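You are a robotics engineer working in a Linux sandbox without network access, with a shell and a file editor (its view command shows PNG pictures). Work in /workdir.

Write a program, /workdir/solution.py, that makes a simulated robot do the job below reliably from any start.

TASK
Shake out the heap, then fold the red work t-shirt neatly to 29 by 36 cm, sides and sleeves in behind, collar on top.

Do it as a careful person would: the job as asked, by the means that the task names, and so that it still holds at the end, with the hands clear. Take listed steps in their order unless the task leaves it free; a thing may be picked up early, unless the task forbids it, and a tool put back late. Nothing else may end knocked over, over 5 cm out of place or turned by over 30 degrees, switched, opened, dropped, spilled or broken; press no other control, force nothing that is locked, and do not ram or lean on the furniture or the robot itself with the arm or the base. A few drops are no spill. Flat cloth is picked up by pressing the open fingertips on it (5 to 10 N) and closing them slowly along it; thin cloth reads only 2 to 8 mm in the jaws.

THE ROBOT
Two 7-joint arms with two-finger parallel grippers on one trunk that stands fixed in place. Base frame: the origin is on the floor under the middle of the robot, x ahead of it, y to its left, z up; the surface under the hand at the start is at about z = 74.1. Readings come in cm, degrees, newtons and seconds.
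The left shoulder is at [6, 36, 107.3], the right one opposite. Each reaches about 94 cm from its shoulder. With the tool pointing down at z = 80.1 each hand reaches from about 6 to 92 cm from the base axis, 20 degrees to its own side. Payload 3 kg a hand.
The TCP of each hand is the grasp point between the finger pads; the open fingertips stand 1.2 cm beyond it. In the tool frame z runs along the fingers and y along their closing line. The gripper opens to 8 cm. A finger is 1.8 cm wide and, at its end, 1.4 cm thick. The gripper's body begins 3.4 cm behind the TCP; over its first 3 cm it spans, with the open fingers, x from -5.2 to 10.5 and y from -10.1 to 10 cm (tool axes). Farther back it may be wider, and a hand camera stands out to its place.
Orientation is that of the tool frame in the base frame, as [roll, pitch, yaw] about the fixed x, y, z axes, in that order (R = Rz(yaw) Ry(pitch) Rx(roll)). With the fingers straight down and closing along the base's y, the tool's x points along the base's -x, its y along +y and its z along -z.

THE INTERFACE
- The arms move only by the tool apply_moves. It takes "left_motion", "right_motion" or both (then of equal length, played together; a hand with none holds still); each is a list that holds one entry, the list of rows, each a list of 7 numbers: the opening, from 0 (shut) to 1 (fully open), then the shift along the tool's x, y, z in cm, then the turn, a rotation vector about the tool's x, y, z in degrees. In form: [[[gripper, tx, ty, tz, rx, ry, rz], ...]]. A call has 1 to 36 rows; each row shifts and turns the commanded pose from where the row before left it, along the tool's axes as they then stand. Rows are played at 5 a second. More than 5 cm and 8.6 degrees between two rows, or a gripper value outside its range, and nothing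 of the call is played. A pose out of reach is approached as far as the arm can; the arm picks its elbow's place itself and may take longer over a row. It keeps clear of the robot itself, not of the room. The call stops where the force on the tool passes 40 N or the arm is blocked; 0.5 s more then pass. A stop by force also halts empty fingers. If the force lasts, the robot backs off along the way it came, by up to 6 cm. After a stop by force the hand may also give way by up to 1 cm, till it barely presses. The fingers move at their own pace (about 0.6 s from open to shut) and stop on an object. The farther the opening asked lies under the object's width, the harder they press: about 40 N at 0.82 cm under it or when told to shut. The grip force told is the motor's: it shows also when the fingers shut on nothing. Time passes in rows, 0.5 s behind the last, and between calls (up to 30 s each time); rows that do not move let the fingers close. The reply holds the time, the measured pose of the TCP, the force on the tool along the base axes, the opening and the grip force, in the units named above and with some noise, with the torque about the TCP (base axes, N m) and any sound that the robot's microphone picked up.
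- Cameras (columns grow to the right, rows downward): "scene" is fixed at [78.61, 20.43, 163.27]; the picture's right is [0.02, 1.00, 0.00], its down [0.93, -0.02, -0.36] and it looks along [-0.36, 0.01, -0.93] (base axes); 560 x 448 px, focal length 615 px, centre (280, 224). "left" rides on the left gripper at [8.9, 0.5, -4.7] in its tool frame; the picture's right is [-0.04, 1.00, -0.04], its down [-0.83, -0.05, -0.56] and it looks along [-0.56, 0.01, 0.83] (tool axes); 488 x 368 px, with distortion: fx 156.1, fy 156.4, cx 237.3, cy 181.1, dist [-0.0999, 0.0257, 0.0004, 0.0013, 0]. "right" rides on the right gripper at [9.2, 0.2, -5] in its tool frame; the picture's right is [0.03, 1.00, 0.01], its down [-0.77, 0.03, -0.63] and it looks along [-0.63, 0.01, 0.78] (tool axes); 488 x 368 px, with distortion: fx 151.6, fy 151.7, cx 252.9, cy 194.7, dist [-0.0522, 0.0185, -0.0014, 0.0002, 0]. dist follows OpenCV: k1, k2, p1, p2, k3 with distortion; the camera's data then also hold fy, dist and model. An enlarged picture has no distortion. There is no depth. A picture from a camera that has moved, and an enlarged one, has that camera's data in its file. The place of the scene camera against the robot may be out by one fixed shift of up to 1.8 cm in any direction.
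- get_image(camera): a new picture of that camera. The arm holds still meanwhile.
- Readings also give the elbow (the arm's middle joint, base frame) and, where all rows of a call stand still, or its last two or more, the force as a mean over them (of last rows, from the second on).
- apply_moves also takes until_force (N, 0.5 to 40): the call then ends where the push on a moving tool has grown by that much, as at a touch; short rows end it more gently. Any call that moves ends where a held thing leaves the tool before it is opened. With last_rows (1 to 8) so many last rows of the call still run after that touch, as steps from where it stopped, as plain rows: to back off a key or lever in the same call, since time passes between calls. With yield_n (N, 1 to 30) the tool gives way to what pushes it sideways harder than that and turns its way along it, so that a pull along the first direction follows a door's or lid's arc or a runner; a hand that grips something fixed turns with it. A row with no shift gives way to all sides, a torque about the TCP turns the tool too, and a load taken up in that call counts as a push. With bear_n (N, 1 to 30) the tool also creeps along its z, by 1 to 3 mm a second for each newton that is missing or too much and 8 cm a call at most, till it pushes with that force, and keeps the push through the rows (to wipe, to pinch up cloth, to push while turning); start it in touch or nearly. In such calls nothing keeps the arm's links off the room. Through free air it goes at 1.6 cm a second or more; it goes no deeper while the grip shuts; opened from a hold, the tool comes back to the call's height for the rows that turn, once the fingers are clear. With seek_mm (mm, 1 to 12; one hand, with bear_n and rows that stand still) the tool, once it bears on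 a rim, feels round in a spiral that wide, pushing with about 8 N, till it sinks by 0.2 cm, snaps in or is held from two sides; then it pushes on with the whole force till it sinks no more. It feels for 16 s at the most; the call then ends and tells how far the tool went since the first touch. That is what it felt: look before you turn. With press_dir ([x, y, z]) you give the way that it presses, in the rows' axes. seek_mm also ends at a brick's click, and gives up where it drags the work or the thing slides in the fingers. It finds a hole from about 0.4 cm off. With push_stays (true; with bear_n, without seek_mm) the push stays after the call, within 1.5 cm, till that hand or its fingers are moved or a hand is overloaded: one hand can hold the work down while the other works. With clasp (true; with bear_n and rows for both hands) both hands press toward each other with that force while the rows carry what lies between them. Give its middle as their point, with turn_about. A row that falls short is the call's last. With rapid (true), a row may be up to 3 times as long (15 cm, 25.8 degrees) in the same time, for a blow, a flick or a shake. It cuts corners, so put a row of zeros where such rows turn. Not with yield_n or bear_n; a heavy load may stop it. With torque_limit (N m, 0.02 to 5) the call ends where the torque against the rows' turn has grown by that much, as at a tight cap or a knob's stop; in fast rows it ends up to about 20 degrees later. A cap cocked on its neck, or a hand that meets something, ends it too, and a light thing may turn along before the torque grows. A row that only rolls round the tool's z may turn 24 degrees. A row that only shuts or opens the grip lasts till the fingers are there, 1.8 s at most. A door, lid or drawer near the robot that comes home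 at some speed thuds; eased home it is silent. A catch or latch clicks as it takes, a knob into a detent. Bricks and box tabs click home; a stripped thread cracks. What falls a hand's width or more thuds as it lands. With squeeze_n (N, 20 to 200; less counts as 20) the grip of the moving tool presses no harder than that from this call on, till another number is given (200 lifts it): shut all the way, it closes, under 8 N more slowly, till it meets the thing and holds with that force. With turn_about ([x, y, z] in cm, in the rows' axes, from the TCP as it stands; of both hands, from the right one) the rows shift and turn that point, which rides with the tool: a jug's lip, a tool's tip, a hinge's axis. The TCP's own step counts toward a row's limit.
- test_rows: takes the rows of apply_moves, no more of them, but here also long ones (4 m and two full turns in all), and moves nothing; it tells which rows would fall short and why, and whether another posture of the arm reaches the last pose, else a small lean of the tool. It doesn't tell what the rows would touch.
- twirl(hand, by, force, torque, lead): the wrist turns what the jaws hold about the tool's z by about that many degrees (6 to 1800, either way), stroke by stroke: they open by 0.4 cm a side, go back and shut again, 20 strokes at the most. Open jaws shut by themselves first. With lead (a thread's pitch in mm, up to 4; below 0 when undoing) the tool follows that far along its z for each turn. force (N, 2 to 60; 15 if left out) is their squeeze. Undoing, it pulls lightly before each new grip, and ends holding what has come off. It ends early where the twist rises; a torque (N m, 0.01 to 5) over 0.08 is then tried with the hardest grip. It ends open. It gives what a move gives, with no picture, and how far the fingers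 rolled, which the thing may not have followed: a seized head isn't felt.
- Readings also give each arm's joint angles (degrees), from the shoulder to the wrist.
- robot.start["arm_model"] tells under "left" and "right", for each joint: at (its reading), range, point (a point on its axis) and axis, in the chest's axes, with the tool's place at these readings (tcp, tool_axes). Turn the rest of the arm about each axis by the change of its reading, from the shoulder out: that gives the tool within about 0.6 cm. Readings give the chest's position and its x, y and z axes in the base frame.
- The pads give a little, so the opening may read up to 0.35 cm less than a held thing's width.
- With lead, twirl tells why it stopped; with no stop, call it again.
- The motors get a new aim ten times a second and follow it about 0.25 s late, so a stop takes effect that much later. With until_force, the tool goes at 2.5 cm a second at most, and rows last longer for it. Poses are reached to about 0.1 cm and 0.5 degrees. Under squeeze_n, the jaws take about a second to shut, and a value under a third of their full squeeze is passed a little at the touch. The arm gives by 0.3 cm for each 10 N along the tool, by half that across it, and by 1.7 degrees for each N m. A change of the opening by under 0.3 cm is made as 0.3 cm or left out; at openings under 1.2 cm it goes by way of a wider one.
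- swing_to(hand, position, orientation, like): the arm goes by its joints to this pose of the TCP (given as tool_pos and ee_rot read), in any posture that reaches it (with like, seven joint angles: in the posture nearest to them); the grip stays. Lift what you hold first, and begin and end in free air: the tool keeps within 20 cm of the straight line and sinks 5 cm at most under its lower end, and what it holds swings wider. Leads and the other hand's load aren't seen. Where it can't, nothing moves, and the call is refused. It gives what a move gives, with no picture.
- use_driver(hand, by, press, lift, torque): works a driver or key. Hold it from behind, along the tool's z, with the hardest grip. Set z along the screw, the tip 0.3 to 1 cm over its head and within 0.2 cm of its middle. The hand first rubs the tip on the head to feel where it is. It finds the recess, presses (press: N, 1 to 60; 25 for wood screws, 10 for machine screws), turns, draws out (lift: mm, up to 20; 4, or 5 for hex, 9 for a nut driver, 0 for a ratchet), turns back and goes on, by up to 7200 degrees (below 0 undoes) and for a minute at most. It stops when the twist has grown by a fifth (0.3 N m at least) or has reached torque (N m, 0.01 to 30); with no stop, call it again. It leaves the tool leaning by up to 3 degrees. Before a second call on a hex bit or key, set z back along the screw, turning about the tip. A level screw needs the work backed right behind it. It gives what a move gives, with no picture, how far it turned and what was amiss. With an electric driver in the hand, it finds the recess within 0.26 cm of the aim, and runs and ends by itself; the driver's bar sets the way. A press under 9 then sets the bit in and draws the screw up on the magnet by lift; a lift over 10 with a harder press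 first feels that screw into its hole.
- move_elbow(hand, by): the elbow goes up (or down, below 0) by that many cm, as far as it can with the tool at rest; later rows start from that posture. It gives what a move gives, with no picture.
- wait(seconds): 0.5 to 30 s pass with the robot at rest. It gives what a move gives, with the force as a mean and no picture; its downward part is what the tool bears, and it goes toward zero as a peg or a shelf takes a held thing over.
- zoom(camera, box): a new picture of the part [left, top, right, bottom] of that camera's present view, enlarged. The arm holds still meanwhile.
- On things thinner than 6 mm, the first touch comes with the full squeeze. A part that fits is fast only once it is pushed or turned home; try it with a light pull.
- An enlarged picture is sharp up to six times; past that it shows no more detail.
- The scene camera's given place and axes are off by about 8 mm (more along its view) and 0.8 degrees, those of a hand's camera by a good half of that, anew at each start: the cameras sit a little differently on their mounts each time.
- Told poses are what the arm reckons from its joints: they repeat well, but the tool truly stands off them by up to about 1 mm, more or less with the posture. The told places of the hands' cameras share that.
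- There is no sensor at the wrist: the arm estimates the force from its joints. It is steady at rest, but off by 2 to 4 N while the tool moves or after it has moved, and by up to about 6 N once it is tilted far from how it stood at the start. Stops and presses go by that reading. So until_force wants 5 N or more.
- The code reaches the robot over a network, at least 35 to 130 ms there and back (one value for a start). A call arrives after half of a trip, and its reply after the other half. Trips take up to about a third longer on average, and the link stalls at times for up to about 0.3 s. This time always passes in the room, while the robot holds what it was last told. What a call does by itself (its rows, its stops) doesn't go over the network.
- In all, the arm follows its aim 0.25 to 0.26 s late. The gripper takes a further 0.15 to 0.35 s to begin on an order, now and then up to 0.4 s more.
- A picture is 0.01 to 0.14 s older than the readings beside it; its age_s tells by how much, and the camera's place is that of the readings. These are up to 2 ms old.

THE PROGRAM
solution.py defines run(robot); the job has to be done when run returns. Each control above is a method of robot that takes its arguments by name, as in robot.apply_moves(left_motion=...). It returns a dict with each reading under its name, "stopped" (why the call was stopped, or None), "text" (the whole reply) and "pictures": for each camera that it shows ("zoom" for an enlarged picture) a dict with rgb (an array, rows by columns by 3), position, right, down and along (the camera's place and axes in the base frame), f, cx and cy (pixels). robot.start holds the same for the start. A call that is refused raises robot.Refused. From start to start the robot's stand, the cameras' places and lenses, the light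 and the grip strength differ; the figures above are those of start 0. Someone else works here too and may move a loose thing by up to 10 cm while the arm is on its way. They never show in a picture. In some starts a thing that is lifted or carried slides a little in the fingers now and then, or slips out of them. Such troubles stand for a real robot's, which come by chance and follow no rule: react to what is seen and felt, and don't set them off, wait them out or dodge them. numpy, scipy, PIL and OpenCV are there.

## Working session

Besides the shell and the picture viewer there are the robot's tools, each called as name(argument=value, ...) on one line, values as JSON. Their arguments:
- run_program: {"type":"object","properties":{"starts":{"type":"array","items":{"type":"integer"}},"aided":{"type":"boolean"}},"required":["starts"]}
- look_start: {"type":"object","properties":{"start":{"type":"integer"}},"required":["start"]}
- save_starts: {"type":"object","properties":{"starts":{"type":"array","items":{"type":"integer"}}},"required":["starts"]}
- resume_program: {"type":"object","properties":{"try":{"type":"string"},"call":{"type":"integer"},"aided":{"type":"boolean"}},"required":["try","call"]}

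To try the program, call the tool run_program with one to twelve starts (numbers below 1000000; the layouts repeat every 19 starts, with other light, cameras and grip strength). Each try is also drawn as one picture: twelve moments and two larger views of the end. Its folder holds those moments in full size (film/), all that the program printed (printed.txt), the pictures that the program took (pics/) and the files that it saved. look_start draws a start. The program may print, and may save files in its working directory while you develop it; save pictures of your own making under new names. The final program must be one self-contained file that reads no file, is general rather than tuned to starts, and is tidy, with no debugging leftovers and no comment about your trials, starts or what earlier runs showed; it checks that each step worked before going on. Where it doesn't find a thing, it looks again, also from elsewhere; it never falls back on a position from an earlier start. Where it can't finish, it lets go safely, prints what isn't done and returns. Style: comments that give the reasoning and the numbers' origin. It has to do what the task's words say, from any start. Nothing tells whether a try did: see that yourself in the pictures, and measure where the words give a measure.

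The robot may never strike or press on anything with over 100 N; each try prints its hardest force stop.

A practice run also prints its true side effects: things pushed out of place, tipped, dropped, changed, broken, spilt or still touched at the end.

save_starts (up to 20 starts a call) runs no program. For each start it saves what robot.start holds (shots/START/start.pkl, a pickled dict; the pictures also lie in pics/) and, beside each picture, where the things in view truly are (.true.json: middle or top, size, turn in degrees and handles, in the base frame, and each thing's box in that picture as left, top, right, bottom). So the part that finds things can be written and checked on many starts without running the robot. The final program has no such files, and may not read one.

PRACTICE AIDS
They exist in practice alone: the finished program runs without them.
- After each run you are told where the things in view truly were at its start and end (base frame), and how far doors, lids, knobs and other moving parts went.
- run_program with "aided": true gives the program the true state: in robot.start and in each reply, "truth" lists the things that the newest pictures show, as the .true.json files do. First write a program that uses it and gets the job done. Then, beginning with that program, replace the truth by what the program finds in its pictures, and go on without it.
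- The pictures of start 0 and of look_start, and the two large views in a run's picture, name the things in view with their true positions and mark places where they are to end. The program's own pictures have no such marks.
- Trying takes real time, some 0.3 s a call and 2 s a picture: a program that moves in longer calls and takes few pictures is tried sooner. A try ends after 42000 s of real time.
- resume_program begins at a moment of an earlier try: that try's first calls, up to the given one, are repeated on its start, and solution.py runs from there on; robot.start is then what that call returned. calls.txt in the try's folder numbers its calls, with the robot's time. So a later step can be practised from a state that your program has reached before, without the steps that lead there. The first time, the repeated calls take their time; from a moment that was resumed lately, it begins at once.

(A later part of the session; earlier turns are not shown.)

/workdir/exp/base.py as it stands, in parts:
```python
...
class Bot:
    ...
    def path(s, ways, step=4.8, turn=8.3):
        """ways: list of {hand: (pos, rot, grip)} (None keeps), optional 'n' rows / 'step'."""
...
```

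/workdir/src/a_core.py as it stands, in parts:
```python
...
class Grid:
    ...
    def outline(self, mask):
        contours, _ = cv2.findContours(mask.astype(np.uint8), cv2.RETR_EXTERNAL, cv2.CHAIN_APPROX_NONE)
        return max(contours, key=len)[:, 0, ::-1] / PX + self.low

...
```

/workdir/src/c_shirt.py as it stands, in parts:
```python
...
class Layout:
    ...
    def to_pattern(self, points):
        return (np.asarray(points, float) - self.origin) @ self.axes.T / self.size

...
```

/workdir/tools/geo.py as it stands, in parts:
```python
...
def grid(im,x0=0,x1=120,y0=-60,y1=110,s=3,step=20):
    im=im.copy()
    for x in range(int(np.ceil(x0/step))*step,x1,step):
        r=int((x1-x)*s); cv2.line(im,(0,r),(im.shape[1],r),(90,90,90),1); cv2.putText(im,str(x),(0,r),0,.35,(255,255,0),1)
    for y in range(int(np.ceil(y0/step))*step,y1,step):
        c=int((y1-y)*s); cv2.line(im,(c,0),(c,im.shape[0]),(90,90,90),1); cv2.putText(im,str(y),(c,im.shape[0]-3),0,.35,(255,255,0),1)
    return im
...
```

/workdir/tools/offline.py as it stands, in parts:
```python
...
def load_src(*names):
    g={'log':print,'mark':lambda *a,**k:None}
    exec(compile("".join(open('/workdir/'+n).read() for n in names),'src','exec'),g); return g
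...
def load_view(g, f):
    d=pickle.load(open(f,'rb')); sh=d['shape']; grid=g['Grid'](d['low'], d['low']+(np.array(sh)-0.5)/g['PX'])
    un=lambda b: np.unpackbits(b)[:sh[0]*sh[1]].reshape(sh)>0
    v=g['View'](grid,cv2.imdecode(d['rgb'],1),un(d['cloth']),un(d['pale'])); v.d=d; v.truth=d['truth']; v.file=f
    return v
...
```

run_program(starts=[0,1,2,3,8,10,13,16], aided=true)

```text
start 0: the program ran to its end; ended at 195 s after 95 calls; force stops 0; side effects: none; picture: runs/009_start0/film.png
truly, at the start (base frame, cm): red work t-shirt middle [66.4, 26.1, 77.9], its own corners (two of the hem, then the upper outer ends) [[67.4, 33.2, 74.3], [67.1, 23.2, 74.3], [48.3, 28.9, 74.2], [73.8, 30.1, 74.2]], the middle of its top edge [60.5, 19.2, 74.3], 14% lying open
truly, at the end (base frame, cm): red work t-shirt middle [65.9, 27.1, 77.4], its own corners (two of the hem, then the upper outer ends) [[67.5, 33.2, 74.3], [67.2, 23.9, 74.3], [48.3, 28.9, 74.2], [73.8, 30.1, 74.2]], the middle of its top edge [60.4, 19.2, 74.3], 16% lying open
real 190

start 1: the program ran to its end; ended at 194 s after 95 calls; force stops 0; side effects: none; picture: runs/009_start1/film.png
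truly, at the start (base frame, cm): red work t-shirt middle [62.9, 23.5, 78.0], its own corners (two of the hem, then the upper outer ends) [[63.1, 14.1, 74.0], [61.1, 24.7, 73.8], [74.9, 14.7, 74.8], [56.6, 17.0, 73.7]], the middle of its top edge [66.7, 34.2, 74.1], 12% lying open
truly, at the end (base frame, cm): red work t-shirt middle [62.8, 27.0, 77.2], its own corners (two of the hem, then the upper outer ends) [[65.8, 14.8, 73.8], [60.9, 25.0, 73.8], [75.6, 18.9, 76.0], [56.5, 17.0, 73.7]], the middle of its top edge [66.6, 35.1, 73.9], 14% lying open
real 192

start 2: the program ran to its end; ended at 182 s after 89 calls; force stops 0; side effects: none; picture: runs/009_start2/film.png
truly, at the start (base frame, cm): red work t-shirt middle [69.9, 20.8, 78.2], its own corners (two of the hem, then the upper outer ends) [[70.5, 30.1, 74.2], [71.6, 19.5, 74.0], [58.7, 30.5, 75.0], [76.8, 26.7, 73.9]], the middle of its top edge [65.2, 10.4, 74.3], 12% lying open
truly, at the end (base frame, cm): red work t-shirt middle [69.4, 21.6, 77.6], its own corners (two of the hem, then the upper outer ends) [[70.5, 30.1, 74.1], [71.6, 19.5, 74.0], [58.5, 30.5, 74.9], [76.8, 26.7, 73.9]], the middle of its top edge [65.1, 10.4, 74.3], 12% lying open
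real 219

start 3: the program ran to its end; ended at 194 s after 95 calls; force stops 0; side effects: none; picture: runs/009_start3/film.png
truly, at the start (base frame, cm): red work t-shirt middle [65.1, 18.0, 78.3], its own corners (two of the hem, then the upper outer ends) [[64.5, 8.6, 74.2], [63.4, 19.3, 74.0], [76.3, 8.2, 75.1], [58.2, 12.1, 74.0]], the middle of its top edge [69.8, 28.4, 74.3], 12% lying open
truly, at the end (base frame, cm): red work t-shirt middle [65.0, 20.8, 77.5], its own corners (two of the hem, then the upper outer ends) [[65.6, 9.0, 74.0], [63.3, 19.8, 74.0], [77.2, 11.4, 75.3], [58.2, 12.1, 74.0]], the middle of its top edge [69.8, 29.2, 74.2], 14% lying open
real 201

start 8: the program ran to its end; ended at 195 s after 95 calls; force stops 0; side effects: none; picture: runs/009_start8/film.png
truly, at the start (base frame, cm): red work t-shirt middle [64.4, 26.8, 78.3], its own corners (two of the hem, then the upper outer ends) [[64.0, 36.2, 74.2], [66.2, 25.7, 74.0], [52.2, 35.3, 75.0], [70.6, 33.4, 74.0]], the middle of its top edge [60.8, 16.0, 74.3], 12% lying open
truly, at the end (base frame, cm): red work t-shirt middle [63.3, 29.6, 77.6], its own corners (two of the hem, then the upper outer ends) [[64.0, 36.5, 74.0], [66.1, 26.4, 74.0], [51.7, 35.6, 75.1], [70.7, 33.7, 74.0]], the middle of its top edge [60.8, 15.9, 74.3], 14% lying open
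real 310

start 10: the program ran to its end; ended at 195 s after 95 calls; force stops 1, the hardest at 40 N; side effects: none; picture: runs/009_start10/film.png
truly, at the start (base frame, cm): red work t-shirt middle [52.4, 36.6, 77.5], its own corners (two of the hem, then the upper outer ends) [[46.0, 41.0, 74.0], [51.5, 30.6, 74.8], [41.0, 39.4, 74.9], [61.8, 49.8, 73.7]], the middle of its top edge [57.1, 29.7, 73.9], 15% lying open
truly, at the end (base frame, cm): red work t-shirt middle [52.4, 37.0, 77.2], its own corners (two of the hem, then the upper outer ends) [[46.0, 41.0, 73.8], [51.4, 30.6, 74.9], [41.0, 39.4, 74.8], [61.8, 49.8, 73.7]], the middle of its top edge [57.1, 29.7, 73.9], 15% lying open
real 236

start 13: the program ran to its end; ended at 196 s after 95 calls; force stops 0; side effects: none; picture: runs/009_start13/film.png
truly, at the start (base frame, cm): red work t-shirt middle [56.9, 38.6, 77.0], its own corners (two of the hem, then the upper outer ends) [[58.2, 25.9, 73.8], [53.5, 35.9, 73.6], [66.9, 38.7, 73.7], [50.2, 27.9, 73.5]], the middle of its top edge [51.9, 51.2, 73.5], 15% lying open; black lamp holder middle [53.6, 87.5, 76.4], turned -82.0 degrees
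truly, at the end (base frame, cm): red work t-shirt middle [56.9, 38.6, 77.0], its own corners (two of the hem, then the upper outer ends) [[58.2, 25.9, 73.8], [53.5, 35.9, 73.6], [66.9, 38.7, 73.7], [50.2, 27.9, 73.5]], the middle of its top edge [51.9, 51.2, 73.5], 15% lying open
real 117

start 16: the program ran to its end; ended at 200 s after 95 calls; force stops 0; side effects: none; picture: runs/009_start16/film.png
truly, at the start (base frame, cm): red work t-shirt middle [58.3, 38.4, 78.5], its own corners (two of the hem, then the upper outer ends) [[56.0, 47.5, 74.4], [60.3, 37.7, 74.3], [44.6, 44.3, 75.3], [63.0, 46.2, 74.2]], the middle of its top edge [57.0, 27.1, 74.5], 12% lying open
truly, at the end (base frame, cm): red work t-shirt middle [58.3, 38.9, 78.4], its own corners (two of the hem, then the upper outer ends) [[56.0, 47.5, 74.5], [60.3, 37.6, 74.2], [44.5, 44.1, 75.3], [63.0, 46.2, 74.2]], the middle of its top edge [57.0, 27.1, 74.5], 12% lying open
real 496
```

```bash
cd /workdir && for s in 0 1 2 3 8 10 13 16; do echo "== $s"; grep "^RES\|Trace\|REFUSED" runs/009_start$s/log.txt | grep -v " ok$" | grep -v "every row is in reach" | cut -c1-150; done; grep -B4 -A3 "STOP" runs/009_start10/log.txt | tail -12 | cut -c1-250
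```

```text
== 0
RES shoulders [-28.9, 51.5, 33.1] [-22.6, -20.2, 33.1]
REFUSED swing_to attempt/home/swing it found no way there; nothing moved
REFUSED swing_to attempt/home/swing it found no way there; nothing moved
REFUSED swing_to attempt/home/swing it found no way there; nothing moved
REFUSED swing_to attempt/home/swing it found no way there; nothing moved
REFUSED swing_to attempt/home/swing it found no way there; nothing moved
REFUSED swing_to attempt/home/swing it found no way there; nothing moved
== 1
RES shoulders [-27.8, 53.3, 33.7] [-22.8, -18.5, 33.7]
REFUSED swing_to attempt/home/swing it found no way there; nothing moved
REFUSED swing_to attempt/home/swing it found no way there; nothing moved
REFUSED swing_to attempt/home/swing it found no way there; nothing moved
REFUSED swing_to attempt/home/swing it found no way there; nothing moved
REFUSED swing_to attempt/home/swing it found no way there; nothing moved
REFUSED swing_to attempt/home/swing it found no way there; nothing moved
== 2
RES shoulders [-32.4, 50.5, 33.4] [-21.7, -20.7, 33.4]
RES pinch 15 41 0 FAIL at 13 [14.2, 35.9, 14.2] [36.7, 43.4, 14.2]
REFUSED swing_to attempt/home/swing it found no way there; nothing moved
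REFUSED swing_to attempt/home/swing it found no way there; nothing moved
REFUSED swing_to attempt/home/swing it found no way there; nothing moved
RES pinch 11 37 0 FAIL at 13 [10.8, 33.1, 14.0] [33.3, 39.4, 14.0]
REFUSED swing_to attempt/home/swing it found no way there; nothing moved
REFUSED swing_to attempt/home/swing it found no way there; nothing moved
REFUSED swing_to attempt/home/swing it found no way there; nothing moved
RES B 11 37 FAIL at 0 r[9.2, 18.4, 19.4] l[29.0, 25.6, 13.7] a hand fell short of its aim
== 3
RES shoulders [-31.5, 53.8, 33.4] [-20.8, -17.4, 33.4]
REFUSED swing_to attempt/home/swing it found no way there; nothing moved
REFUSED swing_to attempt/home/swing it found no way there; nothing moved
REFUSED swing_to attempt/home/swing it found no way there; nothing moved
REFUSED swing_to attempt/home/swing it found no way there; nothing moved
REFUSED swing_to attempt/home/swing it found no way there; nothing moved
REFUSED swing_to attempt/home/swing it found no way there; nothing moved
== 8
RES shoulders [-24.0, 53.0, 33.4] [-21.5, -18.9, 33.4]
REFUSED swing_to attempt/home/swing it found no way there; nothing moved
REFUSED swing_to attempt/home/swing it found no way there; nothing moved
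REFUSED swing_to attempt/home/swing it found no way there; nothing moved
REFUSED swing_to attempt/home/swing it found no way there; nothing moved
REFUSED swing_to attempt/home/swing it found no way there; nothing moved
REFUSED swing_to attempt/home/swing it found no way there; nothing moved
== 10
RES shoulders [-17.4, 51.5, 33.7] [-33.6, -18.7, 33.7]
REFUSED swing_to attempt/home/swing it found no way there; nothing moved
REFUSED swing_to attempt/home/swing it found no way there; nothing moved
REFUSED swing_to attempt/home/swing it found no way there; nothing moved
REFUSED swing_to attempt/home/swing it found no way there; nothing moved
REFUSED swing_to attempt/home/swing it found no way there; nothing moved
REFUSED swing_to attempt/home/swing it found no way there; nothing moved
== 13
RES shoulders [-20.2, 51.8, 33.9] [-29.6, -19.6, 33.9]
REFUSED swing_to attempt/home/swing it found no way there; nothing moved
REFUSED swing_to attempt/home/swing it found no way there; nothing moved
REFUSED swing_to attempt/home/swing it found no way there; nothing moved
REFUSED swing_to attempt/home/swing it found no way there; nothing moved
REFUSED swing_to attempt/home/swing it found no way there; nothing moved
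REFUSED swing_to attempt/home/swing it found no way there; nothing moved
== 16
RES shoulders [-16.5, 52.5, 33.2] [-28.4, -18.5, 33.2]
REFUSED swing_to attempt/home/swing it found no way there; nothing moved
REFUSED swing_to attempt/home/swing it found no way there; nothing moved
REFUSED swing_to attempt/home/swing it found no way there; nothing moved
REFUSED swing_to attempt/home/swing it found no way there; nothing moved
REFUSED swing_to attempt/home/swing it found no way there; nothing moved
REFUSED swing_to attempt/home/swing it found no way there; nothing moved
      l [16.0, 80.1, 22.0] F [0.0, 0.7, -0.3] gap 7.99 q [-52, -8, 0, 146, 0, 42, -40]
      T {'c': [[22.7, 47.4, -0.1], [25.8, 36.0, 0.7], [17.5, 46.9, 0.8], [40.1, 52.4, -0.4]], 'neck': [31.0, 33.9, -0.2], 'open': 0.15, 'top': 16.2}
[5] apply_moves prepare/play [4] {} t=14.8 real=9 
      l [16.0, 80.0, 3.7] F [-0.6, -0.1, 0.1] gap 7.99 q [-51, 20, -1, 147, 2, 12, -42]
[6] apply_moves prepare/play [17] {'until_force': 6} t=17.5 real=10 STOP stopped in row 11 (left hand): the force on the tool passed its limit at 40 N (the readings are from after the stop); the commanded pose is now the measured one
      l [16.0, 80.0, 0.7] F [-0.2, 1.2, -0.8] gap 7.99 q [-52, 25, 0, 145, 2, 8, -42]
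[7] apply_moves prepare/play [5] {} t=19.1 real=11 
      l [16.0, 80.0, 22.0] F [-0.6, 1.4, -2.0] gap 7.99 q [-50, -8, -3, 147, 0, 41, -40]
```

```bash
cd /workdir && grep -v "      T " runs/009_start1/log.txt | grep -B9 -A7 -m1 "REFUSED" | cut -c1-170; echo ....;  grep -v "      T " runs/009_start1/log.txt | grep -B9 -A3 "REFUSED" | tail -22 | cut -c1-170; grep -h -A1 "^\[6\]" runs/008_start10/log.txt runs/005_start10/log.txt | cut -c1-160
```

```text
      l [27.0, 45.0, 40.1] F [-0.3, -2.3, -2.2] gap 7.99 q [0, -1, 6, 112, 21, 69, -5]
      r [4.9, 45.1, 40.0] F [0.7, -0.4, 0.9] gap 7.99 q [46, 10, 17, 107, -5, 33, 69]
[33] apply_moves attempt/play [8, 8] {} t=77.8 real=93 
      l [26.9, 19.9, 14.1] F [-0.1, -2.0, -2.4] gap 7.99 q [24, 30, 11, 106, -8, 43, 36]
      r [5.0, 20.0, 14.0] F [-0.8, 0.5, 0.6] gap 7.99 q [38, 6, 10, 151, -7, 7, 59]
RES Anear 15 41 ok
[34] apply_moves attempt/home/play [4] {} t=79.0 real=94 
     TEXT ['right hand out of reach, approached as far as the arm can: row 3 (row 3: the arm would meet the other arm; short by 0.9 cm and 1.0 degrees)']
      r [8.4, 11.6, 21.6] F [-0.3, 0.0, 0.7] gap 7.99 q [30, -10, 10, 151, 4, 34, 40]
REFUSED swing_to attempt/home/swing it found no way there; nothing moved
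REFUSED swing_to attempt/home/swing it found no way there; nothing moved
REFUSED swing_to attempt/home/swing it found no way there; nothing moved
[35] apply_moves attempt/play [7, 7] {} t=81.8 real=95 
      l [36.9, 40.9, 13.1] F [1.0, -2.4, -1.8] gap 7.99 q [8, 34, 7, 101, -5, 44, 14]
      r [14.9, 41.1, 13.0] F [0.3, -1.6, 0.5] gap 7.99 q [46, 36, 7, 102, -8, 26, 63]
[36] apply_moves attempt/play [4, 4] {} t=84.0 real=97 
      l [36.9, 36.9, 26.0] F [2.7, -3.8, -1.6] gap 7.99 q [12, 24, 7, 95, -3, 59, 26]
....
REFUSED swing_to attempt/home/swing it found no way there; nothing moved
REFUSED swing_to attempt/home/swing it found no way there; nothing moved
REFUSED swing_to attempt/home/swing it found no way there; nothing moved
[35] apply_moves attempt/play [7, 7] {} t=81.8 real=95 
      l [36.9, 40.9, 13.1] F [1.0, -2.4, -1.8] gap 7.99 q [8, 34, 7, 101, -5, 44, 14]
      r [14.9, 41.1, 13.0] F [0.3, -1.6, 0.5] gap 7.99 q [46, 36, 7, 102, -8, 26, 63]
--
      l [27.0, 45.0, 40.0] F [1.2, 0.0, -1.1] gap 7.99 q [0, -1, 7, 112, 21, 69, -5]
      r [5.0, 45.0, 40.0] F [-0.5, 0.6, 0.6] gap 7.99 q [45, 10, 17, 107, -5, 33, 69]
[72] apply_moves attempt/play [8, 8] {} t=163.7 real=177 
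      l [27.0, 20.0, 13.9] F [0.7, -1.5, -1.1] gap 7.99 q [26, 30, 9, 106, -7, 43, 35]
      r [5.0, 19.9, 14.0] F [0.2, 0.2, 0.9] gap 7.99 q [37, 6, 11, 151, -6, 6, 58]
RES Anear 11 37 ok
[73] apply_moves attempt/home/play [4] {} t=165.6 real=178 
     TEXT ['right hand out of reach, approached as far as the arm can: row 3 (row 3: the arm would meet the other arm; short by 1.1 cm and 1.0 degrees)']
      r [8.4, 11.7, 21.5] F [-0.2, 1.1, -1.7] gap 7.99 q [29, -10, 10, 151, 5, 34, 40]
REFUSED swing_to attempt/home/swing it found no way there; nothing moved
REFUSED swing_to attempt/home/swing it found no way there; nothing moved
REFUSED swing_to attempt/home/swing it found no way there; nothing moved
[74] apply_moves attempt/play [6, 6] {} t=168.3 real=180 
      l [33.0, 36.9, 12.9] F [0.1, -2.9, -2.0] gap 7.99 q [12, 29, 6, 109, -5, 40, 18]
      r [11.2, 36.9, 13.1] F [-1.0, 1.0, -0.1] gap 7.99 q [46, 28, 7, 116, -10, 20, 66]
[6] apply_moves prepare/play [17] {'until_force': 6} t=17.7 real=12 STOP stopped in row 12 (left hand): the force on the tool changed by as much as was asked; t
      l [16.0, 80.0, 0.7] F [-0.9, 0.8, -1.8] gap 7.99 q [-53, 25, 0, 145, 1, 8, -41]
--
[6] apply_moves prepare/play [18] {'until_force': 6} t=17.9 real=12 STOP stopped in row 12 (left hand): the force on the tool changed by as much as was asked; t
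      l [16.0, 80.0, 0.7] F [-1.2, 1.1, -1.0] gap 7.99 q [-52, 25, 0, 145, 0, 8, -41]
```

```bash
cd /workdir && cat tools/mock.py tools/offline.py tools/fits.py
```

```text
"""Kinematic dry run: python tools/mock.py view.pkl[:folds[:opened]] ..."""
import sys,time; sys.path.insert(0,'/workdir/tools')
from offline import *
from scipy.spatial.transform import Rotation as Rot
g=load_src('src/a_core.py','src/b_eyes.py','src/c_shirt.py','src/d_job.py')
np.set_printoptions(precision=1,suppress=True,linewidth=200)
VERB='-v' in sys.argv
class R:
    class Refused(Exception): pass
    def __init__(s):
        s.start=pickle.load(open('/workdir/shots/0/start.pkl','rb')); s.s={k:v for k,v in s.start.items() if k!='pictures'}; s.s['stopped']=None
    def swing_to(s,hand,position,orientation,like=None):
        s.s[hand+'_tool_pos']=position; s.s[hand+'_ee_rot']=orientation; return dict(s.s)
    def wait(s,**k): return dict(s.s)
    def apply_moves(s,**k):
        for h in ('left','right'):
            if h+'_motion' in k:
                p=np.array(s.s[h+'_tool_pos'],float); M=g['turn']('xyz',s.s[h+'_ee_rot']); sp=[];near=[]
                for r in k[h+'_motion'][0]:
                    f=3 if k.get('rapid') else 1
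                    assert np.linalg.norm(r[1:4])<=5*f and np.linalg.norm(r[4:])<=8.6*f and 0<=r[0]<=1,r
                    p=p+M@r[1:4]; M=M@Rot.from_rotvec(r[4:],degrees=True).as_matrix()
                    a=s.arms; q=a.frame.from_base(p); sp.append(a.spare_reach(h,q,a.frame.axes.T@M)); near.append(np.linalg.norm((q-a.shoulder(h))[:2]))
                s.s[h+'_tool_pos']=p.tolist(); s.s[h+'_ee_rot']=Rot.from_matrix(M).as_euler('xyz',degrees=True).tolist(); s.s[h+'_finger_gap']=max(r[0]*8,0.35)
                if VERB or min(sp)<0 or min(near)<24: print('   ',h[0],len(sp),q,'lean %.0f'%np.degrees(np.arccos(min(1,-M[2,2]))),'spare %.1f near %.0f'%(min(sp),min(near)))
        return dict(s.s)
for arg in sys.argv[1:]:
    if arg=='-v': continue
    f,*st=arg.split(':'); v=load_view(g,f); r=R(); job=g['Job'](r); r.arms=job.arms
    job.arms.frame=g['Frame'](v.d['origin'],g['heading'](v.d['axes'][:,0])); e=job.eyes
    e.deep,e.clutter,e.grid=v.d['deep'],np.array([29,94.]),v.grid
    e.top_view=lambda *a,**k: v
    e.hanging=lambda *a: np.array([[0,0,15.]])
    t=time.time(); print(f,'sh',job.arms.shoulder('left')[:2],job.arms.shoulder('right')[:2],round(time.time()-t,1))
    if st: job.folds=int(st[0]); job.opened=len(st)>1
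    try: job.step()
    except g['Mishap'] as m: print('MISHAP',m); job.let_go()
import sys, glob, pickle, os
sys.path.insert(0,'/workdir/tools')
from geo import loadpic
from mont import mont
def load_src(*names):
    g={'log':print,'mark':lambda *a,**k:None}
    exec(compile("".join(open('/workdir/'+n).read() for n in names),'src','exec'),g); return g
import numpy as np, cv2
def load_view(g, f):
    d=pickle.load(open(f,'rb')); sh=d['shape']; grid=g['Grid'](d['low'], d['low']+(np.array(sh)-0.5)/g['PX'])
    un=lambda b: np.unpackbits(b)[:sh[0]*sh[1]].reshape(sh)>0
    v=g['View'](grid,cv2.imdecode(d['rgb'],1),un(d['cloth']),un(d['pale'])); v.d=d; v.truth=d['truth']; v.file=f
    return v
def canvas(v,boost=False):
    im=v.rgb[...,::-1].copy()
    if boost:
        r=v.rgb[...,0].astype('f4'); m=np.median(r[v.cloth])
        im[v.cloth]=np.clip(128+(r[v.cloth]/m-1)*350,0,255)[:,None]
    return np.ascontiguousarray(im[::-1,::-1])
def px(v,pts): 
    pts=np.asarray(pts,float).reshape(-1,np.shape(pts)[-1])
    return np.round(np.c_[v.grid.shape[1]-1-(pts[:,1]-v.grid.low[1])*4, v.grid.shape[0]-1-(pts[:,0]-v.grid.low[0])*4]).astype(np.int32)
def draw_truth(v,im):
    if v.truth:
        for p,l in zip(px(v,v.truth['c']+[v.truth['neck']]),['h0','h1','s2','s3','n']):
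            cv2.circle(im,tuple(p),3,(255,255,0),-1); cv2.putText(im,l,(p[0]+4,p[1]-4),0,.5,(255,255,0),1)
import sys,time; sys.path.insert(0,'/workdir/tools')
from offline import *
g=load_src('src/a_core.py','src/b_eyes.py','src/c_shirt.py')
ims=[];labs=[]
for f in sys.argv[2:]:
    v=load_view(g,f); t=time.time(); L=g['fit_layout'](v); im=canvas(v); draw_truth(v,im)
    cv2.polylines(im,[px(v,L.place(g['resample'](g['PATTERN'],0.5)))],True,(0,255,255),1)
    ims.append(im[-320:-20,90:500]); labs.append(f"{f.split('/')[-2][4:]} {f.split('/')[-1][:3]} m={L.misfit:.2f} s={L.size:.3f}")
print(time.time()-t)
cv2.imwrite('/workdir/view/a.png',mont(ims,int(sys.argv[1]),labs))
```

```bash
cd /workdir
python tools/fits.py 4 runs/008_start1/v04*.pkl runs/008_start1/v05*.pkl runs/008_start8/v04*.pkl runs/008_start3/v04*.pkl runs/008_start2/v03*.pkl runs/008_start16/v03*.pkl runs/008_start0/v03*.pkl runs/008_start2/v06*.pkl
python - <<'E'
import sys; sys.path.insert(0,'/workdir/tools')
from offline import *
g=load_src('src/a_core.py','src/b_eyes.py','src/c_shirt.py')
np.set_printoptions(precision=1,suppress=True,linewidth=200)
for f in ['runs/008_start1/v04_c48.pkl','runs/008_start1/v05_c64.pkl','runs/008_start8/v04_c49.pkl','runs/008_start3/v04_c47.pkl']:
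    v=load_view(g,f); L=g['fit_layout'](v); o=v.grid.outline(v.cloth)
    p=cv2.approxPolyDP(o.astype('f4')[:,None],0.6,True)[:,0]
    print(f,L.size, (L.to_pattern(p)*L.size).round(1).tolist()); print('   truth',(L.to_pattern(np.array(v.truth['c']+[v.truth['neck']])[:,:2])*L.size).round(1).tolist())
E
```

```text
0.18141698837280273
runs/008_start1/v04_c48.pkl 0.9629333001934486 [[-10.7, 66.2], [-18.3, 61.8], [-21.0, 58.2], [-22.2, 54.4], [-20.0, 37.2], [-18.5, 9.3], [-19.1, 4.0], [-20.7, -0.3], [-19.0, -1.8], [-13.3, 0.1], [20.8, -0.4], [23.4, 40.4], [27.7, 40.0], [33.5, 47.4], [35.7, 51.9], [31.3, 55.8], [8.6, 65.1], [5.8, 67.0], [-1.9, 64.6], [-6.4, 64.8]]
   truth [[-17.2, -0.3], [21.0, 0.6], [34.4, 54.2], [-7.8, 51.8], [-2.2, 65.2]]
runs/008_start1/v05_c64.pkl 0.9922366547807127 [[-17.5, 0.3], [22.0, -0.8], [23.4, 39.7], [28.4, 40.5], [35.5, 51.3], [33.8, 53.6], [21.0, 62.2], [7.0, 68.9], [0.6, 67.1], [-4.1, 67.2], [-8.8, 69.1], [-15.4, 65.8]]
   truth [[22.2, 0.6], [-10.2, 1.6], [3.8, 55.7], [33.7, 53.7], [-0.6, 67.4]]
runs/008_start8/v04_c49.pkl 0.9382845439035082 [[-17.2, -2.8], [-13.4, -3.4], [-12.4, 1.0], [19.6, -1.1], [23.5, 39.1], [24.2, 39.9], [28.0, 39.6], [30.8, 43.9], [34.2, 51.4], [32.5, 55.0], [4.2, 65.6], [-1.6, 63.4], [-7.1, 63.0], [-11.2, 63.8], [-22.2, 56.3], [-23.2, 51.9], [-19.8, 20.0], [-20.1, 13.5], [-17.9, 3.4], [-19.1, 0.7]]
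   truth [[-11.8, -1.9], [19.9, -0.5], [33.6, 54.1], [-8.6, 48.6], [-3.1, 63.3]]
runs/008_start3/v04_c47.pkl 0.9469605168065489 [[-19.9, -0.6], [-16.7, -2.6], [-15.7, -2.3], [-15.2, 0.5], [-10.7, 1.0], [0.4, -0.2], [19.2, -0.6], [21.6, 12.4], [21.7, 27.4], [23.4, 39.3], [27.6, 39.6], [34.6, 50.9], [33.7, 53.1], [20.2, 60.4], [7.4, 64.0], [4.7, 65.6], [-0.9, 63.9], [-6.4, 63.5], [-11.2, 64.4], [-17.9, 60.4], [-19.9, 56.5], [-22.5, 54.1], [-22.9, 52.3], [-21.1, 19.6], [-21.3, 9.3]]
   truth [[-13.7, 1.2], [18.6, 0.8], [33.5, 54.2], [-8.2, 50.1], [-2.8, 64.2]]
```

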